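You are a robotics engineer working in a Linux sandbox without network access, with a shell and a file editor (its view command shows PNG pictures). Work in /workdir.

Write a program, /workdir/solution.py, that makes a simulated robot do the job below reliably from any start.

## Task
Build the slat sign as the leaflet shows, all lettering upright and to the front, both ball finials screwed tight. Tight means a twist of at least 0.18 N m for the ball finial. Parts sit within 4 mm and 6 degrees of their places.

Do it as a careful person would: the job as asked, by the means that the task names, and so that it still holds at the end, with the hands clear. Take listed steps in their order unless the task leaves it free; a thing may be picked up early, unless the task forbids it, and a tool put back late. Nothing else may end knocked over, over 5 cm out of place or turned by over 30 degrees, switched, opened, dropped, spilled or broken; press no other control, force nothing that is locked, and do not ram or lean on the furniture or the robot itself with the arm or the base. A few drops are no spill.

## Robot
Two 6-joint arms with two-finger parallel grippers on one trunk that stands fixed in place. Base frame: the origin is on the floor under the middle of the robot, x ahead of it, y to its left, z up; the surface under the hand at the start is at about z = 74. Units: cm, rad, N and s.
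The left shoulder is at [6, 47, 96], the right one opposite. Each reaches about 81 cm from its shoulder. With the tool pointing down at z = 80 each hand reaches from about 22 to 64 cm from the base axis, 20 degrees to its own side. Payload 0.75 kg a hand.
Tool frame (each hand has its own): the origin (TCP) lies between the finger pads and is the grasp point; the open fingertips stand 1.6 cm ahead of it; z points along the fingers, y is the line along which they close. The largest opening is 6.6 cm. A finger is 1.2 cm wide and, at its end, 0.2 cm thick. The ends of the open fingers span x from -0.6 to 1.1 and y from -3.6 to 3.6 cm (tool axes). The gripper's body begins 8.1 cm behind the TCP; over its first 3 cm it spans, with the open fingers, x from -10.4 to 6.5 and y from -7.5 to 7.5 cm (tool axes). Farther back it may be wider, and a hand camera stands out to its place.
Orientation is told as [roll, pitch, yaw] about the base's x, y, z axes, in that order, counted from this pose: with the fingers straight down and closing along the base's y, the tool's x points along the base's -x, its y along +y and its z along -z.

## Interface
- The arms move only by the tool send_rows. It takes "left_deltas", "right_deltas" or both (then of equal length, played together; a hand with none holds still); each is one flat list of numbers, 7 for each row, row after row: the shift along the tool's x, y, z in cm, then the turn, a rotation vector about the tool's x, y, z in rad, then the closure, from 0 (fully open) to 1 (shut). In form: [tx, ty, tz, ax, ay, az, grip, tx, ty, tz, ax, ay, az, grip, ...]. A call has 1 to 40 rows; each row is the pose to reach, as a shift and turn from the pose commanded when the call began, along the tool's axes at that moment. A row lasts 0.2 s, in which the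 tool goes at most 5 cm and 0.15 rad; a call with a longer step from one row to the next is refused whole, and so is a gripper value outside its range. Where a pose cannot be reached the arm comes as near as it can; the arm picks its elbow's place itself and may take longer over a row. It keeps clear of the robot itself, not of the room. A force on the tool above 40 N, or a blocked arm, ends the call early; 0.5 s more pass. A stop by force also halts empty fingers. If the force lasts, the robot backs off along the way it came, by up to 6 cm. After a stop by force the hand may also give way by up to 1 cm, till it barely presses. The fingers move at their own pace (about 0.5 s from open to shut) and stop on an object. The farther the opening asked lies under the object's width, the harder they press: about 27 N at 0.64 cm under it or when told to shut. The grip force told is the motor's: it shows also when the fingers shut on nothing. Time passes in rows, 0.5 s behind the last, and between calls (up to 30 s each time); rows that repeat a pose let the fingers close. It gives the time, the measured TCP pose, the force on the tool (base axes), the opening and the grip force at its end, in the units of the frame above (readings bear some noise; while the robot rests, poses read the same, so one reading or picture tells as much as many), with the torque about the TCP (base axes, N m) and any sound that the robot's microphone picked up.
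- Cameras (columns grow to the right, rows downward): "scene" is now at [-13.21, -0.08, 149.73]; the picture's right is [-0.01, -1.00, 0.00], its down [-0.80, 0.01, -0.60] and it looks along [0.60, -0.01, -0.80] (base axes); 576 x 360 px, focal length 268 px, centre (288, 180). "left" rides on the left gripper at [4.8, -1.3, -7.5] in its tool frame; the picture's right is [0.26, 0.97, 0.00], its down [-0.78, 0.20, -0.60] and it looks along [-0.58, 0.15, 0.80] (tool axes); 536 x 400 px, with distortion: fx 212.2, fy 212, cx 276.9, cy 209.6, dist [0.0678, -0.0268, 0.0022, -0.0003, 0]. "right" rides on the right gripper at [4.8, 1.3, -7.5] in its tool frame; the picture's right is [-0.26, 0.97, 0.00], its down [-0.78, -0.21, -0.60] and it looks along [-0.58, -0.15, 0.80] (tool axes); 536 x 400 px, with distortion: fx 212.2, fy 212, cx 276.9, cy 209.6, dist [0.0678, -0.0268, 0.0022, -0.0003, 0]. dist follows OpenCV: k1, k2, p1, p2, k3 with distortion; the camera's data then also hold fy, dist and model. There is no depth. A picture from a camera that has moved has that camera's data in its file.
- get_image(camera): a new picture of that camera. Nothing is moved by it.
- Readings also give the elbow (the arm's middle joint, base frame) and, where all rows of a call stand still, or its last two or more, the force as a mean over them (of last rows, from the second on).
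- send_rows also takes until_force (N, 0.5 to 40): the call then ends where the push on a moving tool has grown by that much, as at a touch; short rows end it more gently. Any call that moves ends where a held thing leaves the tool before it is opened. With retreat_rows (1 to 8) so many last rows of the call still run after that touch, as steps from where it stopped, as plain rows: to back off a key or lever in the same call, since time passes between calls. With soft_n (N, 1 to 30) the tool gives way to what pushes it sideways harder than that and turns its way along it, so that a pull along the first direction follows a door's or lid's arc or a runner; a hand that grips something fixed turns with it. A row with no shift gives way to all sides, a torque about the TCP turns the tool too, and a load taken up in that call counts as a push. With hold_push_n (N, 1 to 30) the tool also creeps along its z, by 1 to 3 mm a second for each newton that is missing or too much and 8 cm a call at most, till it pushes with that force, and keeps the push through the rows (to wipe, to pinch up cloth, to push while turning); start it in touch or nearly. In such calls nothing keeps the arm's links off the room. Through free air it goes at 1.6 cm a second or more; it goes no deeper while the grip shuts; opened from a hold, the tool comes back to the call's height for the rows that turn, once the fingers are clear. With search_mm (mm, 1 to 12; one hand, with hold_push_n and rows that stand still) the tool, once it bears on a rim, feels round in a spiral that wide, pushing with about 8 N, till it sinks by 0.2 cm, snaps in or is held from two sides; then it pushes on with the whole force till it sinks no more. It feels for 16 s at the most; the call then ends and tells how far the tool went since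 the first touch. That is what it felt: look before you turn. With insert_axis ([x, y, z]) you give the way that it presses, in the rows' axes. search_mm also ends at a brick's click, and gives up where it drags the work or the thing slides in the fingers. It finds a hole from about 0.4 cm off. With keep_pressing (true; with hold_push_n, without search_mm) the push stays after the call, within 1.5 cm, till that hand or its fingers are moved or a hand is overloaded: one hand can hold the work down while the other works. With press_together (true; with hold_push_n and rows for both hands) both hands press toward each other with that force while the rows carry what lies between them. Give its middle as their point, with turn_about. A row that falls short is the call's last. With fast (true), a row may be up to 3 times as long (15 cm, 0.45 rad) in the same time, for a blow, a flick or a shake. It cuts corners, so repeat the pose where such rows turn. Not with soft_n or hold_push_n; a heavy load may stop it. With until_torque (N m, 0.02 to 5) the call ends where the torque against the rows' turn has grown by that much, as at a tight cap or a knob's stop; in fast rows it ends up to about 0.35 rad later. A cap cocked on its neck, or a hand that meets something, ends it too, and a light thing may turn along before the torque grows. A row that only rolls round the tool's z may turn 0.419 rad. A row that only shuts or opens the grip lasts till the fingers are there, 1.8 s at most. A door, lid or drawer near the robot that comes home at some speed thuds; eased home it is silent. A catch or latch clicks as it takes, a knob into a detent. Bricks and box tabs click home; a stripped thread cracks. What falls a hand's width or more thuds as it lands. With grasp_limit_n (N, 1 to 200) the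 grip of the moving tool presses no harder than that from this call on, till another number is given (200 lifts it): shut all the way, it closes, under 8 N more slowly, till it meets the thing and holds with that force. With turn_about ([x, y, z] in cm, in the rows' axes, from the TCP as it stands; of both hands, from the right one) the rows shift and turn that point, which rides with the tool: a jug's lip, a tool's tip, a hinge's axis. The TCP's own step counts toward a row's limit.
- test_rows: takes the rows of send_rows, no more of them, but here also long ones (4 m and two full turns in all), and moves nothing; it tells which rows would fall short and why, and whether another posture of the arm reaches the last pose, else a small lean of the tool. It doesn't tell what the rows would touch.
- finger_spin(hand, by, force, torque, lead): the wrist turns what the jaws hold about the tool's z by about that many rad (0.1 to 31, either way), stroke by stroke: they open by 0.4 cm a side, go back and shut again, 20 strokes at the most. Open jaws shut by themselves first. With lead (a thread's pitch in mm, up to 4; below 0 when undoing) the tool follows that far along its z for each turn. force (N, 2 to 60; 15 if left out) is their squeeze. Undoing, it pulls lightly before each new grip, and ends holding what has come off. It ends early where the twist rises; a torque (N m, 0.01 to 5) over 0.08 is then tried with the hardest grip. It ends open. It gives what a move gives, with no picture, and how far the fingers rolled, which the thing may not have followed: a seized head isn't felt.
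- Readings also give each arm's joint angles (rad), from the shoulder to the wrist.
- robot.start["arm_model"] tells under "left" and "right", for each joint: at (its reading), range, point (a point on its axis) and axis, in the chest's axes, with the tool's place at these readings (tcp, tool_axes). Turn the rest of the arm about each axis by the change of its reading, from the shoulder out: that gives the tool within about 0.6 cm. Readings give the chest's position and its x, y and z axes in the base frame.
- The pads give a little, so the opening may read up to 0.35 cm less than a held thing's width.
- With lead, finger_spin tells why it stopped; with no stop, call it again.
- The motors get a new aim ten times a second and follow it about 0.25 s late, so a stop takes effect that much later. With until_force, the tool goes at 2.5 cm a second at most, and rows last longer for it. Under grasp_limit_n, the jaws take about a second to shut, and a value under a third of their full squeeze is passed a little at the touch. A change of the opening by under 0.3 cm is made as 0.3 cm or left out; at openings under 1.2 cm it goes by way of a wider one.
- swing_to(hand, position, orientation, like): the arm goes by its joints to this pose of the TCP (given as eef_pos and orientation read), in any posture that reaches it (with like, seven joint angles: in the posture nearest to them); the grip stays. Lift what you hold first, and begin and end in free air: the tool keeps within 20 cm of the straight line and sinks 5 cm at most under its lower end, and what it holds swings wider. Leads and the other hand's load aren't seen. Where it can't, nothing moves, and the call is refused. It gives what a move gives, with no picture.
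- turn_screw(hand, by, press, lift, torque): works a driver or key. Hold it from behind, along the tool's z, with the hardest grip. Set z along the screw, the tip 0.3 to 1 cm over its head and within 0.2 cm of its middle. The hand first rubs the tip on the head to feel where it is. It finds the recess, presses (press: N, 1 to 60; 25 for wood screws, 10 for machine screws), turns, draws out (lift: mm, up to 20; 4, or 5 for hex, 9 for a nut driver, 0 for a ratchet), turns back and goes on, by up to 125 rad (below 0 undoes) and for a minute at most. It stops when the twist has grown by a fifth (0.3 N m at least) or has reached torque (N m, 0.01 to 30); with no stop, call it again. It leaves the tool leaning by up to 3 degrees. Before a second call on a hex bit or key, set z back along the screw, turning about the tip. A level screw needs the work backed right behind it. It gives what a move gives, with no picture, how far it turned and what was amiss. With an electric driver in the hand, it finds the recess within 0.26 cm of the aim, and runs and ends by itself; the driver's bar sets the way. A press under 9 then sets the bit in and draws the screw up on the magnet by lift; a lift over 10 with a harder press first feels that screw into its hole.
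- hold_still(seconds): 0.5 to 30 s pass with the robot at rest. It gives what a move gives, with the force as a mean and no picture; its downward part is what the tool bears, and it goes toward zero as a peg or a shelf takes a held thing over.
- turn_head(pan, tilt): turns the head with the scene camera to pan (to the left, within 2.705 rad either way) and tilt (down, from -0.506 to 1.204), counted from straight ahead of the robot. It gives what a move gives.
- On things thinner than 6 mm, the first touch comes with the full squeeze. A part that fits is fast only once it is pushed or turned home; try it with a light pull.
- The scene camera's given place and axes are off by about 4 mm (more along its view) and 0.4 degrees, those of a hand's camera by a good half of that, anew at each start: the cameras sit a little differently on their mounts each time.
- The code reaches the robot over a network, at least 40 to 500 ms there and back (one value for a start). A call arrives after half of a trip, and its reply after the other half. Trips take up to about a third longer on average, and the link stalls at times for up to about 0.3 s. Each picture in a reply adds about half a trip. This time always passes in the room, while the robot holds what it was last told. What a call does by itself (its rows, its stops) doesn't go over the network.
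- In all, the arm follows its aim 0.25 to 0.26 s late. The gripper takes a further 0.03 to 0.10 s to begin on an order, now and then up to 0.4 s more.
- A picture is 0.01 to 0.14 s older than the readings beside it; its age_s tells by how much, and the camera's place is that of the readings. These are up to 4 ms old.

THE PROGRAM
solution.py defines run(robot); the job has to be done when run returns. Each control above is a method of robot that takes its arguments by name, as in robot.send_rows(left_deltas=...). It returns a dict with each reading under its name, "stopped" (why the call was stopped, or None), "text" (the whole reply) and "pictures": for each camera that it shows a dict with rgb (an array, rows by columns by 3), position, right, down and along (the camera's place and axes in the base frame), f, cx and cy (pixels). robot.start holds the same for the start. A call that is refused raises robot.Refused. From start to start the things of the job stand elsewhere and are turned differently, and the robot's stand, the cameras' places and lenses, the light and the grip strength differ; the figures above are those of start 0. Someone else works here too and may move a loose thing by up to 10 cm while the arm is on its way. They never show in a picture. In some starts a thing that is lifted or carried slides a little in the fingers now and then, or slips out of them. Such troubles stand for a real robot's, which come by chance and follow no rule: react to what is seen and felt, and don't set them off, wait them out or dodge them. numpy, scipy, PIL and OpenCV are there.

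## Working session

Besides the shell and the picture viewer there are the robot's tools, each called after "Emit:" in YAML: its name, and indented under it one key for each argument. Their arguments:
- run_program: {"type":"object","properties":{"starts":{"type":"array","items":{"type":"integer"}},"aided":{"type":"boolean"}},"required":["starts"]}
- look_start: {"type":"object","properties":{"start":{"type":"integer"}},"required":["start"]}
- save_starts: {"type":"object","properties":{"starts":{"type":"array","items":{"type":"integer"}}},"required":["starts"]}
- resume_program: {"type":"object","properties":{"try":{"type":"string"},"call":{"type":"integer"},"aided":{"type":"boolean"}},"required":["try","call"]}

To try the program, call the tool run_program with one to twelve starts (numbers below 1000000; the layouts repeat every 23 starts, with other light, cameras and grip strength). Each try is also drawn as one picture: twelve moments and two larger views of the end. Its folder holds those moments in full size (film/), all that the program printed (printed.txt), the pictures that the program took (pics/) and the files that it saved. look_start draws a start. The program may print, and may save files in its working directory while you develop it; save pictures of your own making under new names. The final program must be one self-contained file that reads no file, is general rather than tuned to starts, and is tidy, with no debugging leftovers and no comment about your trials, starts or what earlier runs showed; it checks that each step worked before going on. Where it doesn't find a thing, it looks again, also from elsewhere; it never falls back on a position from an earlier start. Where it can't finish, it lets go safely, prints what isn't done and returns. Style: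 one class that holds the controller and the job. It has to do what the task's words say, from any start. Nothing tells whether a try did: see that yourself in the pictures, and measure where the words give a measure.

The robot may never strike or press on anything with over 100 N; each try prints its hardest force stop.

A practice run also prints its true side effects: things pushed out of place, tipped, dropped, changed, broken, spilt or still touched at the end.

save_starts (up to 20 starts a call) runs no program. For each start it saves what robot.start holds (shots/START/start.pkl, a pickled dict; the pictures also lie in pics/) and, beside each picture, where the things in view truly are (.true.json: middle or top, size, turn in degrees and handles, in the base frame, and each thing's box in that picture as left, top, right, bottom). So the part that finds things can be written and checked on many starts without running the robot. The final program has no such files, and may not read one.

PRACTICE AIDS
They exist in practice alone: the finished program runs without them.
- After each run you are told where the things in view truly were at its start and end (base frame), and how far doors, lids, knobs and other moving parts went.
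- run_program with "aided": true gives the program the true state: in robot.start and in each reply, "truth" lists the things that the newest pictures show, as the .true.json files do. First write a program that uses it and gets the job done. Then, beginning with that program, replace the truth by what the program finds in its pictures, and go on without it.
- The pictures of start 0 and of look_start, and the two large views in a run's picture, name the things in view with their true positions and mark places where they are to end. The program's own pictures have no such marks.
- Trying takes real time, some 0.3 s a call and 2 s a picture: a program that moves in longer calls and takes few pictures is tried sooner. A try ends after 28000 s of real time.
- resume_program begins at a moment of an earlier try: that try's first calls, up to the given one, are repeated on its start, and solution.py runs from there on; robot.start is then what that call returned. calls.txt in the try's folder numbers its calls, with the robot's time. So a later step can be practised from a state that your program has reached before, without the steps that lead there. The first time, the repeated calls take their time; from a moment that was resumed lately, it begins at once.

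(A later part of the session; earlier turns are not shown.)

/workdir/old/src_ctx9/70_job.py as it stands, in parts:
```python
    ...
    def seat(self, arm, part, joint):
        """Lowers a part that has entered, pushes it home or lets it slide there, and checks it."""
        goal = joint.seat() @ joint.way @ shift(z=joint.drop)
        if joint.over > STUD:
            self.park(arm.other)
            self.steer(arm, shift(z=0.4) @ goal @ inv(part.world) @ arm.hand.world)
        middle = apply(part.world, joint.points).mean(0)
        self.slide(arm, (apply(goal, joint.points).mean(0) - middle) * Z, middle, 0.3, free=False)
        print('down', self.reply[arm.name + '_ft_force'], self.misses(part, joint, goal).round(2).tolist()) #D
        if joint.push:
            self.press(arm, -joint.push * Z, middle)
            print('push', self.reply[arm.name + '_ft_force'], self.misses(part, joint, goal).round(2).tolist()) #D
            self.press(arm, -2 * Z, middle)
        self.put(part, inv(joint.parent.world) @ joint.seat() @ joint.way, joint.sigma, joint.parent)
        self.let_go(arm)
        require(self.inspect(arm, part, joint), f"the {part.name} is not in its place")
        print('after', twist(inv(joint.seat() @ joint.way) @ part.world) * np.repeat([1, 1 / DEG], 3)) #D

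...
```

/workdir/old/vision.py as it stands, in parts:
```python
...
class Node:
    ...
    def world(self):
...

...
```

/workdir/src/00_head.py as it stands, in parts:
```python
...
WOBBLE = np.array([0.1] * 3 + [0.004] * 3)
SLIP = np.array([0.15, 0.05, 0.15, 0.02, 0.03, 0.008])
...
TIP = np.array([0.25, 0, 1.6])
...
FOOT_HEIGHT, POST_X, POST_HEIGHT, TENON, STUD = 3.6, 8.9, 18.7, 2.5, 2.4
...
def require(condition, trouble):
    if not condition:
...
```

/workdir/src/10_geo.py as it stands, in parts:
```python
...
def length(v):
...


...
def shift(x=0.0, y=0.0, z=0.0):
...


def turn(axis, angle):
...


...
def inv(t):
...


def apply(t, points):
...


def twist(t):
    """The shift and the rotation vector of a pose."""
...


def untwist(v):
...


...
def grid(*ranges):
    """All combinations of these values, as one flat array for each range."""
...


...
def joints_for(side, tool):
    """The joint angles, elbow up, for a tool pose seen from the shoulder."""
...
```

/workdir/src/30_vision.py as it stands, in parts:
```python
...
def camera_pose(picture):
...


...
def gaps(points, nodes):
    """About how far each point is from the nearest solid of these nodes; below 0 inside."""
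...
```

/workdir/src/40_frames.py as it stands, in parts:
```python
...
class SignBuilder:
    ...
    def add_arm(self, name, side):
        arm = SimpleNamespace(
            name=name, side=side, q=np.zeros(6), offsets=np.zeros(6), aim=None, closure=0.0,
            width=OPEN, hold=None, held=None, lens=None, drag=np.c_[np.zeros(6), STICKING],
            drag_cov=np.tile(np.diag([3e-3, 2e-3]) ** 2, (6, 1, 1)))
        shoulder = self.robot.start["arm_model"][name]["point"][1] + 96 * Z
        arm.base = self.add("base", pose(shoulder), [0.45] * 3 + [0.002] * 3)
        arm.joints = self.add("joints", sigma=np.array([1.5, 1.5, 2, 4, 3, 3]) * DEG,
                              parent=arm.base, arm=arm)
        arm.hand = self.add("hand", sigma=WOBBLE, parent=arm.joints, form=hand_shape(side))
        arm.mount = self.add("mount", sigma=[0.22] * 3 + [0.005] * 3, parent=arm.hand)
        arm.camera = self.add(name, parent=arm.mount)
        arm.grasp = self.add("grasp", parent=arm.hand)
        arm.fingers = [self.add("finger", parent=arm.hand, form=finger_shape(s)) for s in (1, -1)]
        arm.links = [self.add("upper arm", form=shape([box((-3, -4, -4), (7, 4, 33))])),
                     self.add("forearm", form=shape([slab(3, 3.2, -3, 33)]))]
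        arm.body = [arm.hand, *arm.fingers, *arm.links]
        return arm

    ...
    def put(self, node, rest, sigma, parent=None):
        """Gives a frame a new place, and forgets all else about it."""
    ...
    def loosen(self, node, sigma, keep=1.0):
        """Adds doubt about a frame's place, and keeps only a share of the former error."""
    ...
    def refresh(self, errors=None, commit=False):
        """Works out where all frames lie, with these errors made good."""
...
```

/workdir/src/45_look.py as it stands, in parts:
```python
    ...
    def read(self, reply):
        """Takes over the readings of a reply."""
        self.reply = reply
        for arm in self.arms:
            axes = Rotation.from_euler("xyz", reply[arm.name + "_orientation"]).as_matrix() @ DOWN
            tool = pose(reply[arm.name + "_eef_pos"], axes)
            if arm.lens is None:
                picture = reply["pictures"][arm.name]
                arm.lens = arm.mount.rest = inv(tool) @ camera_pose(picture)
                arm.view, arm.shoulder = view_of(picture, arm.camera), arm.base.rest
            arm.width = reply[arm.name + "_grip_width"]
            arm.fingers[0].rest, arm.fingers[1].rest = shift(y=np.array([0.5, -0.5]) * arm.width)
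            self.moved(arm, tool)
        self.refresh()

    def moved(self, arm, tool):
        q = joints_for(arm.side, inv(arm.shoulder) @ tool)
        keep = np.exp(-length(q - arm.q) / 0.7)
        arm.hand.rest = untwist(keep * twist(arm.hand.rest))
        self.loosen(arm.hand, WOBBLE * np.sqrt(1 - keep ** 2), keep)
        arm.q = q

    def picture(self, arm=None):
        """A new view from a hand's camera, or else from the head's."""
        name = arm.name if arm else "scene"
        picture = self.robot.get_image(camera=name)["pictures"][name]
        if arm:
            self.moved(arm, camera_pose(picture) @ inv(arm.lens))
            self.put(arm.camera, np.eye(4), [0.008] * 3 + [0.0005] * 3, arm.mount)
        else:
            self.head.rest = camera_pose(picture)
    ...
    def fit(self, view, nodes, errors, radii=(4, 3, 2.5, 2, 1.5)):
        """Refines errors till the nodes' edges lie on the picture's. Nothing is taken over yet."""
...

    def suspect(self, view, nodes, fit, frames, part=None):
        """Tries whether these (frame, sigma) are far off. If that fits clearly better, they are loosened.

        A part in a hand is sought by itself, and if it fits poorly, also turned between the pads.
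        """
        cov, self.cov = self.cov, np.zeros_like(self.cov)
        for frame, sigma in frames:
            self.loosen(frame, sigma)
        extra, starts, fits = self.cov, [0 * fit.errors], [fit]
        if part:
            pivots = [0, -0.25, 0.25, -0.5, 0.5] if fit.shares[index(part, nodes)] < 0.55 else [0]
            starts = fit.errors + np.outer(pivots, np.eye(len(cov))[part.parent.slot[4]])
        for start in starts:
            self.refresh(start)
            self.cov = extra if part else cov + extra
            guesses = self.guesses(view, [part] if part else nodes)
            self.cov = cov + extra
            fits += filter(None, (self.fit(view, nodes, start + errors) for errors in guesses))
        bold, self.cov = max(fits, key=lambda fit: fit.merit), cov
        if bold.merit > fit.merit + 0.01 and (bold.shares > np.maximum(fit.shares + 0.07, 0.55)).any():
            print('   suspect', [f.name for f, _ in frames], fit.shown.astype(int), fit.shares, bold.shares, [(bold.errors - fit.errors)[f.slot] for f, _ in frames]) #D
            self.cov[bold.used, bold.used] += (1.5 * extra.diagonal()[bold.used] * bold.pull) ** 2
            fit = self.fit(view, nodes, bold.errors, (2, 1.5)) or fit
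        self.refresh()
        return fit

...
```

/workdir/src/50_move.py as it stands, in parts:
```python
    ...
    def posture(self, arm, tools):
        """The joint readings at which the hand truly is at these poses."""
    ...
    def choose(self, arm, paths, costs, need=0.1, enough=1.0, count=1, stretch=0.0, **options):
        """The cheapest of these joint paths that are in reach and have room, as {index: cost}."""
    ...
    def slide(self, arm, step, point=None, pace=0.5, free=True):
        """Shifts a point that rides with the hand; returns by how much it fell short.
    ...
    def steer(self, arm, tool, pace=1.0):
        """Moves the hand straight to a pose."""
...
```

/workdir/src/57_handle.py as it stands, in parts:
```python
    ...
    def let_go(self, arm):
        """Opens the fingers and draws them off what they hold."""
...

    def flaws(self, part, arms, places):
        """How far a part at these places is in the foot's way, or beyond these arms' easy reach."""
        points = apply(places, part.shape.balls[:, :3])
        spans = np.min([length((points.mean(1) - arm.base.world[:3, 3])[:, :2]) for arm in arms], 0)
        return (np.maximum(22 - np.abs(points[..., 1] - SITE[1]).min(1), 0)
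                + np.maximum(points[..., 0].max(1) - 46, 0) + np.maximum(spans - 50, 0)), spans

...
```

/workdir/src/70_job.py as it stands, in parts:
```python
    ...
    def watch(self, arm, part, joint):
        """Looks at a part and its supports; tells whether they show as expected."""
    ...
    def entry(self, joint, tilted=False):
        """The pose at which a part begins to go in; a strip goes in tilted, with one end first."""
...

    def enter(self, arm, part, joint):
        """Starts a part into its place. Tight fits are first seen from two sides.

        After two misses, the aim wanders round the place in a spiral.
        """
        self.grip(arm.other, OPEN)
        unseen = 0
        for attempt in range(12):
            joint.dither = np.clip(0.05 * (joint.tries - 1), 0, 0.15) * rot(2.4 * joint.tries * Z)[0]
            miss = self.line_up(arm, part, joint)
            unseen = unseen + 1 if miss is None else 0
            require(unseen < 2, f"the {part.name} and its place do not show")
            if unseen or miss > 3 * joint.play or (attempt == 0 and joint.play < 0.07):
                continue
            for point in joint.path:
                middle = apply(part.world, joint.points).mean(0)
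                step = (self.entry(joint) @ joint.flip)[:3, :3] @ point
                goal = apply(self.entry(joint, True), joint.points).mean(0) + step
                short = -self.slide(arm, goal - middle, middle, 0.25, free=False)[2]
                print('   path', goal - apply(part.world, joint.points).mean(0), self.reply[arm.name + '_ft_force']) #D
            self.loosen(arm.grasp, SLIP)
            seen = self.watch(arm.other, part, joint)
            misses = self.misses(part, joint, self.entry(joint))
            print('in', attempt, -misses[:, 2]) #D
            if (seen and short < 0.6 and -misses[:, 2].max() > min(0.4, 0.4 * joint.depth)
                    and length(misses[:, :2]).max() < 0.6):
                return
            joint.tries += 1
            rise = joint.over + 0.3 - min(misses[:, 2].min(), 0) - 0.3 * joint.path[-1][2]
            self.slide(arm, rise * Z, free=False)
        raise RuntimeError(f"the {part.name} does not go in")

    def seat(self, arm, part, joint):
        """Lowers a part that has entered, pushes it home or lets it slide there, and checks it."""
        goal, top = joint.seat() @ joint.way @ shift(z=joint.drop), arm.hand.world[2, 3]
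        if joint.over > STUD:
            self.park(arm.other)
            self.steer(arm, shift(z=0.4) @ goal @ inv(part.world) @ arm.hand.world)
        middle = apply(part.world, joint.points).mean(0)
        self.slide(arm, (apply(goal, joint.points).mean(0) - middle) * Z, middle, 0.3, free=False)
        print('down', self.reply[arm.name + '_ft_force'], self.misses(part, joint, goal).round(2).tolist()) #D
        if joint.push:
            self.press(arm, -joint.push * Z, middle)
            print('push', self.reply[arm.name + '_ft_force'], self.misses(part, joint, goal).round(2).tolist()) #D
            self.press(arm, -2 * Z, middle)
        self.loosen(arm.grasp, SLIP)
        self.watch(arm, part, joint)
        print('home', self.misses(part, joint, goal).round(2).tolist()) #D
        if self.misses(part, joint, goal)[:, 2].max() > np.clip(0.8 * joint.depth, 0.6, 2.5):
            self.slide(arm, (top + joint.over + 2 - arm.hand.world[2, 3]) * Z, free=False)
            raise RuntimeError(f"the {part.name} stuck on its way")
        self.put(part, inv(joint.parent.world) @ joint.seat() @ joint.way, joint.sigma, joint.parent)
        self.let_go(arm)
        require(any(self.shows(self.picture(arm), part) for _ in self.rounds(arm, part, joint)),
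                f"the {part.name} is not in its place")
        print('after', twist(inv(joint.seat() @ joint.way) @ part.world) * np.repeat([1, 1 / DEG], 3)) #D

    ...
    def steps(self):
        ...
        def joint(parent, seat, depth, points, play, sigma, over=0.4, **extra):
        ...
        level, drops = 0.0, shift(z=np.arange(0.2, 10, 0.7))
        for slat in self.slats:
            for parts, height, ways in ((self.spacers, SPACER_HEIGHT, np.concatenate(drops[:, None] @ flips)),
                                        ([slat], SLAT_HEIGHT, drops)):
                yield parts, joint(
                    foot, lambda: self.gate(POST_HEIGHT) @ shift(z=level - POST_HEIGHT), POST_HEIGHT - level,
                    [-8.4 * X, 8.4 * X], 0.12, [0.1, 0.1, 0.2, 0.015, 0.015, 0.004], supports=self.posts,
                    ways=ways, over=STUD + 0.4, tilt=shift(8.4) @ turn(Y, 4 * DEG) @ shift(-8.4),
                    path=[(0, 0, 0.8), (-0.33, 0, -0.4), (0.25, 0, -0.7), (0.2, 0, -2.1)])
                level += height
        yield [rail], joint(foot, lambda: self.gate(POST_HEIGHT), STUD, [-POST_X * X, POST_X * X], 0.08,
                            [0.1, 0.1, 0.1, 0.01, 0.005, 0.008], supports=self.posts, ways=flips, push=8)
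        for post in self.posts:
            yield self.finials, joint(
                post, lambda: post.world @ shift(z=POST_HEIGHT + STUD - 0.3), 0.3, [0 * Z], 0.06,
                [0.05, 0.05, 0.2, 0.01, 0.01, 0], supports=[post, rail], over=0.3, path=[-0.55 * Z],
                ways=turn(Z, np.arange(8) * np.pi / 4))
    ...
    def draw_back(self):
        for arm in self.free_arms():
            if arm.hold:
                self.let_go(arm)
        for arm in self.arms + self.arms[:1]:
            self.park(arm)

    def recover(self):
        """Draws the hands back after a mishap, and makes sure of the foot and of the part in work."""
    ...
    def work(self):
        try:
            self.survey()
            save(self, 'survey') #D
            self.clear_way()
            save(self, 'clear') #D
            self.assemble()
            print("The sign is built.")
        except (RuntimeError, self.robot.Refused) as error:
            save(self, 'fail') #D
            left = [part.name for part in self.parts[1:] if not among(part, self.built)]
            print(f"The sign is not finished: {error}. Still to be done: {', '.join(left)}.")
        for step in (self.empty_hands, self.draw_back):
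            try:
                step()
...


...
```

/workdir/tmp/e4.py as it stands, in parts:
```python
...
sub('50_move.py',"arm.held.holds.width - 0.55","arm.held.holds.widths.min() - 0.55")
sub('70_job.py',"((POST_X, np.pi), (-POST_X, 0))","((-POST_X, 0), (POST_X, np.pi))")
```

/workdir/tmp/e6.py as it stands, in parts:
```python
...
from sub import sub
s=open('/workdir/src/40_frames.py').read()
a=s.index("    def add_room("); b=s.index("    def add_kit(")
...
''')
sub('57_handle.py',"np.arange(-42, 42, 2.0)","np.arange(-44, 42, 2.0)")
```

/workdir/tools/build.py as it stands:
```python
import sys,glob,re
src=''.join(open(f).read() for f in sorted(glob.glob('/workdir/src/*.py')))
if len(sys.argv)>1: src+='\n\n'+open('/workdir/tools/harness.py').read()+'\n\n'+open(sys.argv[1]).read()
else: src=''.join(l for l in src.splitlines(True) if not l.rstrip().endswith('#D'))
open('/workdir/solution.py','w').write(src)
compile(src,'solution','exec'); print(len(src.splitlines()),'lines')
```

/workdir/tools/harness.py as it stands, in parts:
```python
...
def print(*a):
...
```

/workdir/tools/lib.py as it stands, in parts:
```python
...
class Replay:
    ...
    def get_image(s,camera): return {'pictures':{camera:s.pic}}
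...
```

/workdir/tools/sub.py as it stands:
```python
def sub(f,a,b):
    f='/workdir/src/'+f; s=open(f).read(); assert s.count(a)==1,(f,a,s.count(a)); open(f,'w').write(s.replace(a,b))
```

```bash
cd /workdir && cat > tmp/ed.py <<'E'
import sys; sys.path.insert(0,'tools')
from sub import sub
sub('45_look.py','''            self.moved(arm, tool)
        self.refresh()

    def moved(self, arm, tool):
        q = joints_for(arm.side, inv(arm.shoulder) @ tool)
        keep = np.exp(-length(q - arm.q) / 0.7)
        arm.hand.rest = untwist(keep * twist(arm.hand.rest))
        self.loosen(arm.hand, WOBBLE * np.sqrt(1 - keep ** 2), keep)
        arm.q = q

    def picture(self, arm=None):
        """A new view from a hand's camera, or else from the head's."""
        name = arm.name if arm else "scene"
        picture = self.robot.get_image(camera=name)["pictures"][name]
        if arm:
            self.moved(arm, camera_pose(picture) @ inv(arm.lens))
            self.put(arm.camera, np.eye(4), [0.008] * 3 + [0.0005] * 3, arm.mount)
''','''            before, arm.q = arm.q, joints_for(arm.side, inv(arm.shoulder) @ tool)
            keep = np.exp(-length(arm.q - before) / 0.7)
            arm.hand.rest = untwist(keep * twist(arm.hand.rest))
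            self.loosen(arm.hand, WOBBLE * np.sqrt(1 - keep ** 2), keep)
        self.refresh()

    def picture(self, arm=None):
        """A new view from a hand's camera, or else from the head's, once the arms are at rest."""
        name = arm.name if arm else "scene"
        self.read(self.robot.hold_still(seconds=0.5))
        picture = self.robot.get_image(camera=name)["pictures"][name]
        if arm:
            self.put(arm.camera, np.eye(4), [0.01] * 3 + [0.0006] * 3, arm.mount)
''')
sub('40_frames.py','sigma=[0.22] * 3 + [0.005] * 3','sigma=[0.28] * 3 + [0.005] * 3')
sub('45_look.py','''            fits += filter(None, (self.fit(view, nodes, start + errors) for errors in guesses))
''','''            for errors in guesses:
                other = self.fit(view, nodes, start + errors)
                if other and (not part or self.in_hand(part)):
                    fits.append(other)
''')
sub('45_look.py','''    def suspect(self, view''','''    def in_hand(self, part):
        """Tells whether a held part, where it is taken to be, lies between the pads."""
        return gaps(apply(part.parent.parent.world, np.outer([0, 0.5, 1], TIP)), [part]).min() < 0.3

    def suspect(self, view''')
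# closed-loop path, stricter depth
sub('70_job.py','''            for point in joint.path:
                middle = apply(part.world, joint.points).mean(0)
                step = (self.entry(joint) @ joint.flip)[:3, :3] @ point
                goal = apply(self.entry(joint, True), joint.points).mean(0) + step
                short = -self.slide(arm, goal - middle, middle, 0.25, free=False)[2]
                print('   path', goal - apply(part.world, joint.points).mean(0), self.reply[arm.name + '_ft_force']) #D
            self.loosen(arm.grasp, SLIP)
            seen = self.watch(arm.other, part, joint)
            misses = self.misses(part, joint, self.entry(joint))
            print('in', attempt, -misses[:, 2]) #D
            if (seen and short < 0.6 and -misses[:, 2].max() > min(0.4, 0.4 * joint.depth)
''','''            short = self.thread(arm, part, joint)
            self.loosen(arm.grasp, SLIP)
            seen = self.watch(arm.other, part, joint)
            misses = self.misses(part, joint, self.entry(joint))
            print('in', attempt, -misses[:, 2]) #D
            if (seen and short < 0.6 and -misses[:, 2].max() > min(0.4, 0.7 * joint.depth)
''')
sub('70_job.py','''    def enter(self, arm, part, joint):''','''    def thread(self, arm, part, joint):
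        """Moves a part along the path that leads into its place; returns how much too high it stays.

        The path sways to spread the posts, and the more so if they lean toward each other.
        """
        tops = [apply(post.world, POST_HEIGHT * Z) for post in self.posts]
        narrow = np.clip(POST_X - length(tops[1] - tops[0]) / 2, 0, 0.3)
        start, axes = apply(self.entry(joint, True), joint.points).mean(0), self.entry(joint) @ joint.flip
        for point in joint.path:
            goal = start + axes[:3, :3] @ (point + narrow * (point[0] > 0) * X)
            for _ in range(1 if point is joint.path[-1] else 3):
                middle = apply(part.world, joint.points).mean(0)
                short = self.slide(arm, goal - middle, middle, 0.25, free=False)
                print('   path', short, self.reply[arm.name + '_ft_force']) #D
                if length(short * (1, 1, 0.4)) < 0.14:
                    break
        return -short[2]

    def enter(self, arm, part, joint):''')
sub('70_job.py','''path=[(0, 0, 0.8), (-0.33, 0, -0.4), (0.25, 0, -0.7), (0.2, 0, -2.1)])''',
 '''path=[(0, 0, 0.6), (-0.3, 0, -0.4), (0.28, 0, -0.7), (0.25, 0, -2.1)])''')
# safe retreat
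sub('70_job.py','''            if arm.hold:
                self.let_go(arm)
        for arm in self.arms + self.arms[:1]:''','''            if arm.hold:
                self.let_go(arm)
        for arm in self.arms:
            if arm.held:
                self.draw_out(arm)
        for arm in self.arms + self.arms[:1]:''')
sub('57_handle.py','''    def flaws(self, part''','''    def draw_out(self, arm):
        """Raises a held part till it is clear; short of reach, it tilts it. If it cannot, it lets go."""
        part, (tilt, rise) = arm.held, grid([0, 0.15, -0.15, 0.3, -0.3], np.arange(25.0))
        tools = shift(z=rise) @ part.world @ turn(Y, tilt) @ inv(part.world) @ arm.hand.world
        best = self.choose(arm, self.posture(arm, tools)[:, None], rise + 40 * np.abs(tilt), 0.2,
                           stretch=0.04, ignore=[self.surroundings, *arm.other.body])
        if best:
            self.steer(arm, tools[min(best)])
        else:
            self.put(part, part.world, 0)
            part.known = False
            self.let_go(arm)

    def flaws(self, part''')
sub('70_job.py','''            self.slide(arm, (top + joint.over + 2 - arm.hand.world[2, 3]) * Z, free=False)
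            raise RuntimeError(f"the {part.name} stuck on its way")
''','''            raise RuntimeError(f"the {part.name} stuck on its way")
''')
sub('70_job.py','''        if self.misses(part, joint, goal)[:, 2].max() > np.clip(0.8 * joint.depth, 0.6, 2.5):
            raise RuntimeError(f"the {part.name} stuck on its way")
''','''        require(self.misses(part, joint, goal)[:, 2].max() < min(0.6 * joint.depth + 0.05, 2.5),
                f"the {part.name} stuck on its way")
''')
sub('70_job.py','''goal, top = joint.seat() @ joint.way @ shift(z=joint.drop), arm.hand.world[2, 3]''','''goal = joint.seat() @ joint.way @ shift(z=joint.drop)''')
sub('70_job.py','''for step in (self.empty_hands, self.draw_back):''','''for step in (self.draw_back, self.empty_hands, self.draw_back):''')
E
python tmp/ed.py; grep -n "moved(" src/*; grep -h "^home" runs/045_*/dbg.txt | awk '{print NF}' | sort | uniq -c; for r in 045_start{20,1,19,9,18}; do grep -E "^(plan|home)" runs/$r/dbg.txt | awk '/^plan/{n=$2" "$3} /^home/{print n,$0}' | grep -E "post|rail|finial|star" | cut -c1-80; done | sort | cut -c1-90 | column -c 200
```

```text
     54 4
    122 7bash: column: command not found
```

```bash
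cd /workdir && sed -i 's/min(0.6 \* joint.depth + 0.05, 2.5)/min(0.65 * joint.depth, 2.5)/' src/70_job.py && for r in 045_start{20,1,19,9,18,10,16,17,7}; do grep -E "^(plan|home)" runs/$r/dbg.txt | awk '/^plan/{n=$2" "$3} /^home/{print n,$0}' | grep -E "rail|finial|star" | cut -c1-80; done | sort | sed 's/home//' | paste - - - | cut -c1-200
```

```text
blue star  [[-0.05, -0.09, -0.22]]	blue star  [[-0.16, 0.0, -0.0]]	blue star  [[0.04, -0.13, -0.03]]
cross rail  [[-0.01, -0.07, 0.03], [-0.01, 0.07, 0.01]]	cross rail  [[-0.06, -0.04, 0.11], [-0.06, 0.04, 0.09]]	cross rail  [[-0.06, 0.12, 0.12], [-0.06, 0.14, 0.15]]
cross rail  [[-0.17, 0.03, 0.06], [-0.17, -0.06, 0.06]]	cross rail  [[-0.17, 0.11, 0.15], [-0.17, 0.17, 0.17]]	cross rail  [[0.03, 0.28, 0.06], [0.03, 0.16, 0.04]]
cross rail  [[0.14, -0.13, 0.15], [0.14, -0.09, 0.16]]	cross rail  [[0.16, -0.12, 0.03], [0.16, -0.05, 0.09]]	cross rail  [[0.19, 0.18, -0.1], [0.19, 0.13, 0.06]]
finial left  [[-0.05, -0.04, 0.06]]	finial left  [[-0.05, -0.07, 0.07]]	finial left  [[-0.06, -0.08, -0.02]]
finial left  [[-0.08, -0.02, 0.0]]	finial left  [[0.02, -0.02, 0.01]]	finial left  [[0.03, -0.06, 0.04]]
finial left  [[0.05, -0.15, 0.03]]	finial left  [[0.06, -0.04, -0.02]]	finial left  [[0.13, 0.09, -0.01]]
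finial right  [[-0.02, 0.09, 0.08]]	finial right  [[-0.04, 0.07, 0.03]]	finial right  [[-0.06, 0.08, 0.01]]
finial right  [[-0.08, 0.03, 0.11]]	finial right  [[-0.16, -0.01, 0.04]]	finial right  [[0.14, -0.15, -0.14]]
red star  [[0.04, -0.01, -0.05]]	red star  [[0.09, -0.1, -0.15]]	red star  [[0.09, -0.14, -0.16]]
red star  [[0.1, -0.19, -0.25]]	red star  [[0.12, 0.07, 0.0]]	red star  [[0.15, -0.06, -0.08]]
white star  [[-0.03, -0.09, 0.01]]	white star  [[0.01, -0.15, -0.33]]	white star  [[0.09, 0.04, -0.22]]
```

```bash
cd /workdir && cat tmp/full.py && python tools/build.py tmp/full.py && python -c "
import ast;ast.parse(open('solution.py').read())" && df -h /workdir | tail -1; du -sh runs
```

```text
def main(robot):
    b=SignBuilder(robot); trace_views(b); b.work()
    builtins.print('built',len(b.built))
2260 lines
/dev/vda        252G   16G   66G  20% /
14G	runs
```

Emit:
run_program:
  starts: [16,7,22,17,72,73,74,79,81,87]

```text
start 16: the program ran to its end; ended at 3830 s after 1959 calls; force stops 0; side effects: none; picture: runs/046_start16/film.png
truly, at the start (base frame, cm): sign foot middle [58.2, -4.8, 75.8], turned -93.0 degrees; grooved post middle [68.9, 19.8, 86.5], turned -62.0 degrees; grooved post middle [72.6, 12.7, 86.5], turned 118.0 degrees; spacer strip middle [43.0, -28.7, 75.6], turned -90.0 degrees; green slat middle [56.6, 18.4, 75.9], turned -82.0 degrees; spacer strip middle [46.9, -28.7, 75.6], turned -90.0 degrees; blue slat middle [44.7, 16.7, 75.9], turned -82.0 degrees; spacer strip middle [50.8, -28.7, 75.6], turned -90.0 degrees; white slat middle [60.5, 19.0, 75.9], turned -82.0 degrees; spacer strip middle [54.7, -28.6, 75.6], turned -90.0 degrees; yellow slat middle [48.7, 17.3, 75.9], turned -82.0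 degrees; spacer strip middle [58.6, -28.6, 75.6], turned -90.0 degrees; red slat middle [52.6, 17.8, 75.9], turned -82.0 degrees; cross rail middle [30.3, -7.8, 74.7], turned -80.0 degrees; red star middle [63.8, -35.1, 77.3], turned -91.0 degrees; white star middle [63.6, -42.0, 77.3], turned -91.0 degrees
truly, at the end (base frame, cm): sign foot middle [32.8, -0.1, 75.8], turned -91.0 degrees; grooved post middle [33.0, 8.8, 86.9], turned -91.0 degrees; grooved post middle [32.6, -9.0, 86.9], turned 87.0 degrees; spacer strip middle [32.8, -0.1, 92.7], turned -91.0 degrees; green slat middle [32.8, -0.2, 79.8], turned -91.0 degrees; spacer strip middle [32.9, -0.2, 81.7], turned -91.0 degrees; blue slat middle [32.8, 0.0, 83.5], turned -91.0 degrees; spacer strip middle [32.9, -0.1, 89.0], turned 89.0 degrees; white slat middle [32.8, -0.1, 87.2], turned -91.0 degrees; spacer strip middle [32.8, -0.1, 85.3], turned -91.0 degrees; yellow slat middle [32.8, -0.1, 90.9], turned -91.0 degrees; spacer strip middle [32.8, 0.0, 78.0], turned -91.0 degrees; red slat middle [32.8, -0.1, 94.6], turned -91.0 degrees; cross rail middle [33.0, -0.2, 97.1], turned 89.0 degrees; red star middle [33.1, 4.6, 99.2], turned -92.0 degrees; white star middle [33.0, -0.2, 99.2], turned -92.0 degrees
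built 18

start 7: the program ran to its end; ended at 3024 s after 1623 calls; force stops 0; side effects: none; picture: runs/046_start7/film.png
truly, at the start (base frame, cm): sign foot middle [56.8, -12.2, 75.8], turned -38.0 degrees; grooved post middle [66.4, 18.6, 86.5], turned -58.0 degrees; grooved post middle [70.7, 11.9, 86.5], turned 122.0 degrees; spacer strip middle [40.4, -38.0, 75.6], turned -79.0 degrees; green slat middle [53.3, 9.0, 75.9], turned -93.0 degrees; spacer strip middle [44.2, -37.3, 75.6], turned -79.0 degrees; blue slat middle [41.3, 9.8, 75.9], turned -93.0 degrees; spacer strip middle [48.0, -36.5, 75.6], turned -79.0 degrees; white slat middle [57.3, 8.8, 75.9], turned -93.0 degrees; spacer strip middle [51.9, -35.8, 75.6], turned -79.0 degrees; yellow slat middle [45.3, 9.5, 75.9], turned -93.0 degrees; spacer strip middle [55.7, -35.1, 75.6], turned -79.0 degrees; red slat middle [49.3, 9.3, 75.9], turned -93.0 degrees; cross rail middle [28.2, -12.8, 74.7], turned -54.0 degrees; red star middle [63.3, -35.9, 77.3], turned -91.0 degrees; white star middle [63.1, -42.8, 77.3], turned -91.0 degrees
truly, at the end (base frame, cm): sign foot middle [29.1, -1.3, 75.8], turned -86.0 degrees; grooved post middle [28.6, 7.6, 86.9], turned -88.0 degrees; grooved post middle [29.7, -10.2, 86.9], turned 92.0 degrees; spacer strip middle [29.2, -1.2, 92.7], turned -86.0 degrees; green slat middle [29.1, -1.2, 79.8], turned -86.0 degrees; spacer strip middle [29.1, -1.2, 81.7], turned -86.0 degrees; blue slat middle [29.1, -1.3, 83.5], turned -86.0 degrees; spacer strip middle [29.1, -1.3, 89.0], turned -86.0 degrees; white slat middle [29.1, -1.2, 87.2], turned -86.0 degrees; spacer strip middle [29.1, -1.3, 85.3], turned -86.0 degrees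; yellow slat middle [29.2, -1.2, 90.9], turned -86.0 degrees; spacer strip middle [29.1, -1.2, 78.0], turned -86.0 degrees; red slat middle [29.2, -1.2, 94.6], turned -86.0 degrees; cross rail middle [29.1, -1.2, 97.1], turned -86.0 degrees; red star middle [28.8, 3.6, 99.2], turned -85.0 degrees; white star middle [29.1, -1.2, 99.2], turned -86.0 degrees
built 18

start 22: the program ran to its end; ended at 2801 s after 1554 calls; force stops 0; side effects: none; picture: runs/046_start22/film.png
truly, at the start (base frame, cm): sign foot middle [55.2, 3.6, 75.8], turned -94.0 degrees; grooved post middle [71.6, 27.8, 86.5], turned -86.0 degrees; grooved post middle [72.2, 19.8, 86.5], turned 94.0 degrees; spacer strip middle [40.0, -27.0, 75.6], turned -79.0 degrees; green slat middle [49.2, 28.4, 75.9], turned -84.0 degrees; spacer strip middle [43.8, -26.3, 75.6], turned -79.0 degrees; blue slat middle [37.3, 27.1, 75.9], turned -84.0 degrees; spacer strip middle [47.6, -25.5, 75.6], turned -79.0 degrees; white slat middle [53.2, 28.8, 75.9], turned -84.0 degrees; spacer strip middle [51.5, -24.8, 75.6], turned -79.0 degrees; yellow slat middle [41.3, 27.5, 75.9], turned -84.0 degrees; spacer strip middle [55.3, -24.1, 75.6], turned -79.0 degrees; red slat middle [45.2, 27.9, 75.9], turned -84.0 degrees; cross rail middle [36.3, 5.6, 74.7], turned -94.0 degrees; red star middle [64.2, -24.9, 77.3], turned -98.0 degrees; white star middle [63.2, -31.8, 77.3], turned -98.0 degrees
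truly, at the end (base frame, cm): sign foot middle [33.5, 0.5, 75.8], turned -87.0 degrees; grooved post middle [33.0, 9.4, 86.9], turned -87.0 degrees; grooved post middle [33.9, -8.4, 86.9], turned 93.0 degrees; spacer strip middle [33.4, 0.6, 92.7], turned 93.0 degrees; green slat middle [33.5, 0.5, 79.8], turned -87.0 degrees; spacer strip middle [33.4, 0.5, 89.0], turned -87.0 degrees; blue slat middle [33.5, 0.5, 83.5], turned -87.0 degrees; spacer strip middle [33.5, 0.5, 81.7], turned -87.0 degrees; white slat middle [33.5, 0.6, 87.2], turned -87.0 degrees; spacer strip middle [33.5, 0.4, 85.4], turned -87.0 degrees; yellow slat middle [33.4, 0.6, 90.9], turned -87.0 degrees; spacer strip middle [33.5, 0.5, 78.0], turned -87.0 degrees; red slat middle [33.4, 0.5, 94.6], turned -87.0 degrees; cross rail middle [33.5, 0.5, 97.1], turned 93.0 degrees; red star middle [33.2, 5.3, 99.2], turned -87.0 degrees; white star middle [33.5, 0.4, 99.2], turned -88.0 degrees
built 18

start 17: the program ran to its end; ended at 3309 s after 1805 calls; force stops 0; side effects: none; picture: runs/046_start17/film.png
truly, at the start (base frame, cm): sign foot middle [60.6, -6.6, 75.8], turned -111.0 degrees; grooved post middle [69.6, 22.0, 86.5], turned -102.0 degrees; grooved post middle [67.9, 14.2, 86.5], turned 78.0 degrees; spacer strip middle [37.3, -31.4, 75.6], turned -105.0 degrees; green slat middle [53.0, 17.7, 75.9], turned -89.0 degrees; spacer strip middle [41.1, -32.4, 75.6], turned -105.0 degrees; blue slat middle [41.0, 17.6, 75.9], turned -89.0 degrees; spacer strip middle [44.8, -33.4, 75.6], turned -105.0 degrees; white slat middle [57.0, 17.8, 75.9], turned -89.0 degrees; spacer strip middle [48.6, -34.4, 75.6], turned -105.0 degrees; yellow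 slat middle [45.0, 17.6, 75.9], turned -89.0 degrees; spacer strip middle [52.4, -35.5, 75.6], turned -105.0 degrees; red slat middle [49.0, 17.7, 75.9], turned -89.0 degrees; cross rail middle [47.1, -4.9, 74.7], turned -95.0 degrees; red star middle [58.6, -29.6, 77.3], turned -90.0 degrees; white star middle [58.6, -36.5, 77.3], turned -90.0 degrees
truly, at the end (base frame, cm): sign foot middle [32.2, 0.4, 75.8], turned -90.0 degrees; grooved post middle [32.3, 9.2, 86.9], turned -91.0 degrees; grooved post middle [32.1, -8.5, 86.9], turned 88.0 degrees; spacer strip middle [32.2, 0.4, 92.7], turned -90.0 degrees; green slat middle [32.3, 0.4, 79.8], turned -90.0 degrees; spacer strip middle [32.2, 0.4, 81.7], turned -90.0 degrees; blue slat middle [32.2, 0.3, 83.5], turned -91.0 degrees; spacer strip middle [32.2, 0.3, 85.3], turned -90.0 degrees; white slat middle [32.2, 0.4, 87.2], turned -90.0 degrees; spacer strip middle [32.2, 0.4, 89.0], turned -90.0 degrees; yellow slat middle [32.2, 0.4, 90.9], turned -90.0 degrees; spacer strip middle [32.2, 0.3, 78.0], turned -90.0 degrees; red slat middle [32.2, 0.4, 94.6], turned -90.0 degrees; cross rail middle [32.2, 0.3, 97.1], turned -90.0 degrees; red star middle [32.3, 5.1, 99.2], turned -90.0 degrees; white star middle [32.3, 0.4, 99.2], turned -90.0 degrees
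built 18

start 72: the program ran to its end; ended at 3104 s after 1558 calls; force stops 0; side effects: none; picture: runs/046_start72/film.png
truly, at the start (base frame, cm): sign foot middle [53.4, 5.0, 75.8], turned -93.0 degrees; grooved post middle [67.9, 31.2, 86.5], turned -111.0 degrees; grooved post middle [65.0, 23.7, 86.5], turned 69.0 degrees; spacer strip middle [29.9, -21.5, 75.6], turned -79.0 degrees; green slat middle [45.8, 28.7, 75.9], turned -86.0 degrees; spacer strip middle [33.7, -20.7, 75.6], turned -79.0 degrees; blue slat middle [33.8, 27.9, 75.9], turned -86.0 degrees; spacer strip middle [37.6, -20.0, 75.6], turned -79.0 degrees; white slat middle [49.7, 29.0, 75.9], turned -86.0 degrees; spacer strip middle [41.4, -19.2, 75.6], turned -79.0 degrees; yellow slat middle [37.8, 28.2, 75.9], turned -86.0 degrees; spacer strip middle [45.2, -18.5, 75.6], turned -79.0 degrees; red slat middle [41.8, 28.5, 75.9], turned -86.0 degrees; cross rail middle [31.9, 5.4, 74.7], turned -90.0 degrees; red star middle [56.0, -26.7, 77.3], turned -56.0 degrees; blue star middle [52.1, -21.0, 77.3], turned -56.0 degrees
truly, at the end (base frame, cm): sign foot middle [34.1, 2.1, 75.8], turned -89.0 degrees; grooved post middle [33.9, 10.9, 86.9], turned -90.0 degrees; grooved post middle [34.3, -6.8, 86.9], turned 90.0 degrees; spacer strip middle [34.2, 2.1, 92.7], turned -89.0 degrees; green slat middle [34.2, 2.1, 79.8], turned -89.0 degrees; spacer strip middle [34.2, 2.1, 81.7], turned -89.0 degrees; blue slat middle [34.1, 2.0, 83.5], turned -89.0 degrees; spacer strip middle [34.1, 2.0, 78.0], turned -88.0 degrees; white slat middle [34.1, 2.1, 87.2], turned -89.0 degrees; spacer strip middle [34.1, 2.0, 85.3], turned 91.0 degrees; yellow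 slat middle [34.1, 2.1, 90.9], turned -89.0 degrees; spacer strip middle [34.1, 2.1, 89.0], turned -89.0 degrees; red slat middle [34.1, 2.1, 94.6], turned -89.0 degrees; cross rail middle [34.2, 2.1, 97.1], turned -88.0 degrees; red star middle [34.0, 6.9, 99.2], turned 92.0 degrees; white star middle [34.2, 2.1, 99.2], turned -88.0 degrees
built 18

start 73: the program ran to its end; ended at 3769 s after 1846 calls; force stops 0; side effects: none; picture: runs/046_start73/film.png
truly, at the start (base frame, cm): sign foot middle [57.6, -9.2, 75.8], turned 1.0 degrees; grooved post middle [65.1, 12.8, 86.5], turned -90.0 degrees; grooved post middle [65.1, 4.8, 86.5], turned 90.0 degrees; spacer strip middle [34.7, -23.5, 75.6], turned -106.0 degrees; green slat middle [52.6, 12.9, 75.9], turned -97.0 degrees; spacer strip middle [38.4, -24.6, 75.6], turned -106.0 degrees; blue slat middle [40.7, 14.3, 75.9], turned -97.0 degrees; spacer strip middle [42.1, -25.7, 75.6], turned -106.0 degrees; white slat middle [56.6, 12.4, 75.9], turned -97.0 degrees; spacer strip middle [45.9, -26.8, 75.6], turned -106.0 degrees; yellow slat middle [44.7, 13.8, 75.9], turned -97.0 degrees; spacer strip middle [49.6, -27.9, 75.6], turned -106.0 degrees; red slat middle [48.6, 13.3, 75.9], turned -97.0 degrees; cross rail middle [32.0, 18.5, 74.7], turned -77.0 degrees; red star middle [58.3, -25.4, 77.3], turned -106.0 degrees; white star middle [56.4, -32.1, 77.3], turned -106.0 degrees
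truly, at the end (base frame, cm): sign foot middle [27.8, 0.5, 75.8], turned -87.0 degrees; grooved post middle [27.4, 9.4, 86.9], turned -88.0 degrees; grooved post middle [28.3, -8.4, 86.9], turned 91.0 degrees; spacer strip middle [27.9, 0.5, 89.0], turned -87.0 degrees; green slat middle [27.9, 0.5, 79.8], turned -87.0 degrees; spacer strip middle [27.9, 0.6, 85.3], turned -87.0 degrees; blue slat middle [27.9, 0.4, 83.5], turned -87.0 degrees; spacer strip middle [27.8, 0.5, 92.7], turned -87.0 degrees; white slat middle [27.8, 0.5, 87.2], turned -87.0 degrees; spacer strip middle [27.8, 0.5, 78.0], turned -87.0 degrees; yellow slat middle [27.8, 0.6, 90.9], turned -87.0 degrees; spacer strip middle [27.8, 0.5, 81.7], turned -87.0 degrees; red slat middle [27.8, 0.5, 94.6], turned -87.0 degrees; cross rail middle [28.0, 0.4, 97.1], turned -87.0 degrees; red star middle [27.8, 5.2, 99.2], turned -87.0 degrees; white star middle [27.9, 0.3, 99.2], turned -87.0 degrees
built 18

start 74: the program ran to its end; ended at 3000 s after 1639 calls; force stops 0; side effects: none; picture: runs/046_start74/film.png
truly, at the start (base frame, cm): sign foot middle [57.4, 3.1, 75.8], turned -116.0 degrees; grooved post middle [76.0, 30.0, 86.5], turned -111.0 degrees; grooved post middle [73.2, 22.5, 86.5], turned 69.0 degrees; spacer strip middle [42.2, -17.0, 75.6], turned -118.0 degrees; green slat middle [48.2, 26.7, 75.9], turned -80.0 degrees; spacer strip middle [45.7, -18.8, 75.6], turned -118.0 degrees; blue slat middle [36.4, 24.6, 75.9], turned -80.0 degrees; spacer strip middle [49.1, -20.6, 75.6], turned -118.0 degrees; white slat middle [52.2, 27.4, 75.9], turned -80.0 degrees; spacer strip middle [52.6, -22.5, 75.6], turned -118.0 degrees; yellow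 slat middle [40.3, 25.3, 75.9], turned -80.0 degrees; spacer strip middle [56.1, -24.3, 75.6], turned -118.0 degrees; red slat middle [44.3, 26.0, 75.9], turned -80.0 degrees; cross rail middle [30.7, -4.0, 74.7], turned 89.0 degrees; red star middle [64.1, -21.7, 77.3], turned -89.0 degrees; white star middle [64.2, -28.7, 77.3], turned -89.0 degrees
truly, at the end (base frame, cm): sign foot middle [33.4, 0.2, 75.8], turned -94.0 degrees; grooved post middle [34.1, 9.1, 86.9], turned -95.0 degrees; grooved post middle [32.8, -8.7, 86.9], turned 85.0 degrees; spacer strip middle [33.4, 0.3, 85.4], turned -94.0 degrees; green slat middle [33.4, 0.3, 79.8], turned -94.0 degrees; spacer strip middle [33.4, 0.3, 92.7], turned -94.0 degrees; blue slat middle [33.5, 0.3, 83.5], turned -94.0 degrees; spacer strip middle [33.4, 0.3, 89.0], turned -94.0 degrees; white slat middle [33.4, 0.3, 87.2], turned -94.0 degrees; spacer strip middle [33.4, 0.2, 81.7], turned -94.0 degrees; yellow slat middle [33.4, 0.3, 90.9], turned -94.0 degrees; spacer strip middle [33.5, 0.2, 78.0], turned -94.0 degrees; red slat middle [33.4, 0.4, 94.6], turned -94.0 degrees; cross rail middle [33.5, 0.3, 97.1], turned 86.0 degrees; red star middle [33.8, 5.1, 99.2], turned -94.0 degrees; white star middle [33.4, 0.2, 99.2], turned -95.0 degrees
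built 17

start 79: the program ran to its end; ended at 3799 s after 1967 calls; force stops 1, the hardest at 40 N; side effects: none; picture: runs/046_start79/film.png
truly, at the start (base frame, cm): sign foot middle [56.6, -5.0, 75.8], turned -94.0 degrees; grooved post middle [68.4, 22.1, 86.5], turned -78.0 degrees; grooved post middle [70.1, 14.3, 86.5], turned 102.0 degrees; spacer strip middle [43.0, -36.5, 75.6], turned -71.0 degrees; green slat middle [51.8, 17.0, 75.9], turned -85.0 degrees; spacer strip middle [46.7, -35.2, 75.6], turned -71.0 degrees; blue slat middle [39.8, 15.9, 75.9], turned -85.0 degrees; spacer strip middle [50.4, -33.9, 75.6], turned -71.0 degrees; white slat middle [55.8, 17.3, 75.9], turned -85.0 degrees; spacer strip middle [54.1, -32.7, 75.6], turned -71.0 degrees; yellow slat middle [43.8, 16.3, 75.9], turned -85.0 degrees; spacer strip middle [57.8, -31.4, 75.6], turned -71.0 degrees; red slat middle [47.8, 16.6, 75.9], turned -85.0 degrees; cross rail middle [29.8, -9.6, 74.7], turned -81.0 degrees; red star middle [64.5, -31.1, 77.3], turned -90.0 degrees; white star middle [64.6, -38.1, 77.3], turned -90.0 degrees
truly, at the end (base frame, cm): sign foot middle [31.6, -0.7, 75.8], turned -92.0 degrees; grooved post middle [31.9, 8.2, 86.9], turned -93.0 degrees; grooved post middle [31.3, -9.6, 86.9], turned 87.0 degrees; spacer strip middle [31.6, -0.7, 92.7], turned -92.0 degrees; green slat middle [31.6, -0.7, 79.8], turned -92.0 degrees; spacer strip middle [31.6, -0.8, 81.7], turned -92.0 degrees; blue slat middle [31.6, -0.8, 83.5], turned -92.0 degrees; spacer strip middle [31.6, -0.8, 85.3], turned -92.0 degrees; white slat middle [31.6, -0.6, 87.2], turned -92.0 degrees; spacer strip middle [31.6, -0.7,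 78.0], turned -92.0 degrees; yellow slat middle [31.6, -0.6, 90.9], turned -91.0 degrees; spacer strip middle [31.6, -0.7, 89.0], turned -92.0 degrees; red slat middle [31.6, -0.6, 94.6], turned -92.0 degrees; cross rail middle [31.5, -0.8, 97.1], turned -92.0 degrees; red star middle [31.6, 4.0, 99.2], turned -92.0 degrees; white star middle [31.5, -0.8, 99.2], turned -92.0 degrees
built 18

start 81: the program ran to its end; ended at 2853 s after 1554 calls; force stops 0; side effects: none; picture: runs/046_start81/film.png
truly, at the start (base frame, cm): sign foot middle [59.3, 4.2, 75.8], turned -81.0 degrees; grooved post middle [72.0, 29.1, 86.5], turned -124.0 degrees; grooved post middle [67.6, 22.4, 86.5], turned 56.0 degrees; spacer strip middle [35.7, -19.3, 75.6], turned -103.0 degrees; green slat middle [51.8, 27.4, 75.9], turned -83.0 degrees; spacer strip middle [39.6, -20.2, 75.6], turned -103.0 degrees; blue slat middle [39.9, 25.9, 75.9], turned -83.0 degrees; spacer strip middle [43.4, -21.0, 75.6], turned -103.0 degrees; white slat middle [55.7, 28.0, 75.9], turned -83.0 degrees; spacer strip middle [47.2, -21.9, 75.6], turned -103.0 degrees; yellow slat middle [43.8, 26.4, 75.9], turned -83.0 degrees; spacer strip middle [51.0, -22.7, 75.6], turned -103.0 degrees; red slat middle [47.8, 26.9, 75.9], turned -83.0 degrees; cross rail middle [47.8, 1.6, 74.7], turned -92.0 degrees; red star middle [58.7, -27.1, 77.3], turned -102.0 degrees; white star middle [57.2, -33.9, 77.3], turned -102.0 degrees
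truly, at the end (base frame, cm): sign foot middle [31.3, 1.1, 75.8], turned -88.0 degrees; grooved post middle [31.0, 10.0, 86.9], turned -89.0 degrees; grooved post middle [31.6, -7.7, 86.9], turned 92.0 degrees; spacer strip middle [31.3, 1.2, 89.0], turned -88.0 degrees; green slat middle [31.3, 1.0, 79.8], turned -88.0 degrees; spacer strip middle [31.3, 1.2, 92.7], turned -88.0 degrees; blue slat middle [31.3, 1.2, 83.5], turned -88.0 degrees; spacer strip middle [31.3, 1.2, 85.3], turned -88.0 degrees; white slat middle [31.3, 1.2, 87.2], turned -88.0 degrees; spacer strip middle [31.3, 1.1, 81.7], turned -88.0 degrees; yellow slat middle [31.3, 1.2, 90.9], turned -88.0 degrees; spacer strip middle [31.3, 1.1, 78.0], turned -88.0 degrees; red slat middle [31.3, 1.2, 94.6], turned -88.0 degrees; cross rail middle [31.4, 1.1, 97.1], turned -88.0 degrees; red star middle [31.2, 5.9, 99.2], turned -88.0 degrees; white star middle [31.4, 1.1, 99.2], turned -88.0 degrees
built 18

start 87: the program ran to its end; ended at 3405 s after 1964 calls; force stops 0; side effects: none; picture: runs/046_start87/film.png
truly, at the start (base frame, cm): sign foot middle [31.0, 13.1, 75.8], turned 90.0 degrees; grooved post middle [71.2, 24.3, 86.5], turned -83.0 degrees; grooved post middle [72.2, 16.3, 86.5], turned 97.0 degrees; spacer strip middle [39.2, -29.2, 75.6], turned -68.0 degrees; green slat middle [54.7, 17.8, 75.9], turned -90.0 degrees; spacer strip middle [42.8, -27.8, 75.6], turned -68.0 degrees; blue slat middle [42.7, 17.8, 75.9], turned -90.0 degrees; spacer strip middle [46.4, -26.3, 75.6], turned -68.0 degrees; white slat middle [58.7, 17.8, 75.9], turned -90.0 degrees; spacer strip middle [50.0, -24.9, 75.6], turned -68.0 degrees; yellow slat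 middle [46.7, 17.8, 75.9], turned -90.0 degrees; spacer strip middle [53.6, -23.4, 75.6], turned -68.0 degrees; red slat middle [50.7, 17.8, 75.9], turned -90.0 degrees; cross rail middle [47.1, -3.2, 74.7], turned -93.0 degrees; red star middle [61.1, -26.1, 77.3], turned -89.0 degrees; white star middle [61.2, -33.1, 77.3], turned -89.0 degrees
truly, at the end (base frame, cm): sign foot middle [31.8, -2.1, 75.8], turned -92.0 degrees; grooved post middle [32.1, 6.7, 86.9], turned -92.0 degrees; grooved post middle [31.6, -11.0, 86.9], turned 88.0 degrees; spacer strip middle [31.8, -2.1, 81.7], turned -91.0 degrees; green slat middle [31.9, -2.1, 79.8], turned -91.0 degrees; spacer strip middle [31.9, -2.1, 92.7], turned -91.0 degrees; blue slat middle [31.9, -2.1, 83.5], turned -91.0 degrees; spacer strip middle [31.9, -2.1, 89.0], turned -91.0 degrees; white slat middle [31.9, -2.1, 87.2], turned -91.0 degrees; spacer strip middle [31.9, -2.1, 85.3], turned -91.0 degrees; yellow slat middle [31.9, -2.1, 90.9], turned -91.0 degrees; spacer strip middle [31.9, -2.2, 78.0], turned 89.0 degrees; red slat middle [31.9, -2.1, 94.6], turned -91.0 degrees; cross rail middle [31.8, -2.1, 97.1], turned -91.0 degrees; red star middle [31.9, 2.7, 99.2], turned -91.0 degrees; white star middle [31.8, -2.1, 99.2], turned -91.0 degrees
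built 18
```

```bash
cd /workdir && cp -r src old/src_046 && W=330 python tools/steps.py 046_start{16,7,22,17,72,73,74,79,81,87} | grep -vE "^(survey|haul)|^[0-9on]+ @[0-9]+ s[0-9] [a-z ]+ in [01] \[[^]]*\] dn[-0-9.]+ af[0-9./]+ *$|^1[45] @[0-9]+ s[0-9]+ *$"
```

```text
== 046_start16
clear @101 s2 cross rail right finial right finial left
2 @387 s3 post left in 1 [0.16] in 2 [0.57] dn1.1 af0.0/1
12 @955 s1 red slat left STOP890 !!890 the red slat slipped out red slat left in 0 [2.17 0.94] dn0.2 af0.2/1
on13 @1280 s24 finial left in 1 [-0.13] !!1154 the finial and its place do not show in 1 [-0.07] in 2 [-0.03] in 3 [-0.04] in 5 [0.22] dn0.2 af0.0/0
14 @1467 s0 0.27
15 @1721 s0 0.29
16 @1826 s0 red star right !!1726 the red star is not where it was red star right !!1737 the red star is not where it was red star right !!1748 the red star is not where it was red star right !!1759 the red star is not where it was red star right in 1 [1.02] dn0.1 af0.0/1
== 046_start7
clear @94 s1 cross rail right finial right finial left
14 @1157 s0 0.27
15 @1426 s0 0.29
18 @1620 s4 blue star right in 1 [0.21] in 2 [0.73] dn0.1 af0.1/1
== 046_start22
clear @100 s0 cross rail left finial right finial left
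14 @1087 s1 0.27
15 @1333 s0 0.28
== 046_start17
clear @103 s2 cross rail right finial right finial left
on13 @974 s2 finial left in 1 [-0.01] in 2 [0.35] dn0.1 af0.0/0
14 @1261 s2 0.21 0.21 0.16
15 @1580 s0 0.22 0.23 0.20
== 046_start72
clear @95 s2 cross rail right finial right finial left
14 @1045 s0 0.27
15 @1296 s1 0.26
16 @1395 s1 red star right !!1301 the red star is not where it was red star right !!1312 the red star is not where it was red star right in 1 [0.8] dn0.2 af0.1/1
== 046_start73
clear @123 s1 cross rail left !!32 the cross rail is not where it was cross rail left finial right finial left
on13 @1014 s0 finial left in 2 [0.37] dn0.1 af0.1/0
14 @1195 s0 0.27
on14 @1423 s21 finial right in 1 [-0.01] in 2 [0.01] in 3 [0.08] in 4 [-0.14] in 6 [-0.19] in 7 [0.43] dn0.2 af0.0/0
15 @1609 s0 0.31
== 046_start74
clear @97 s2 cross rail right finial right finial left
14 @1158 s0 0.21 0.22 0.21
15 @1455 s0 0.23 0.22 0.18
fail @1637 s1 blue star right STOP1600 !!1600 the blue star slipped out !!1609 no hand can take the blue star to its place !!1616 no hand can take the blue star to its place !!1623 no hand can take the blue star to its place !!1630 no hand can take the blue star to its place !!1637 no hand can take the blue star to its place
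== 046_start79
clear @100 s1 cross rail right finial right finial left
2 @354 s3 post left in 1 [-0.03] in 2 [0.62] dn1.3 af0.0/0
14 @1211 s2 0.30
on14 @1539 s33 finial right in 1 [-0.04] in 2 [-0.] in 4 [-0.09] in 5 [0.] in 6 [-0.04] !!1411 the finial and its place do not show in 1 [0.] in 2 [0.02] in 3 [0.06] in 4 [0.22] dn0.2 af0.1/0
15 @1727 s0 0.29
== 046_start81
clear @101 s2 cross rail left finial right finial left
14 @1083 s0 0.29
15 @1322 s0 0.27
== 046_start87
clear @98 s0 cross rail right finial right finial left
1 @331 s0 post left in 1 [-0.08] in 2 [0.98] dn0.2 af0.0/0
14 @1365 s0 0.25 0.21 0.18
15 @1750 s0 0.20 0.21 0.18
```

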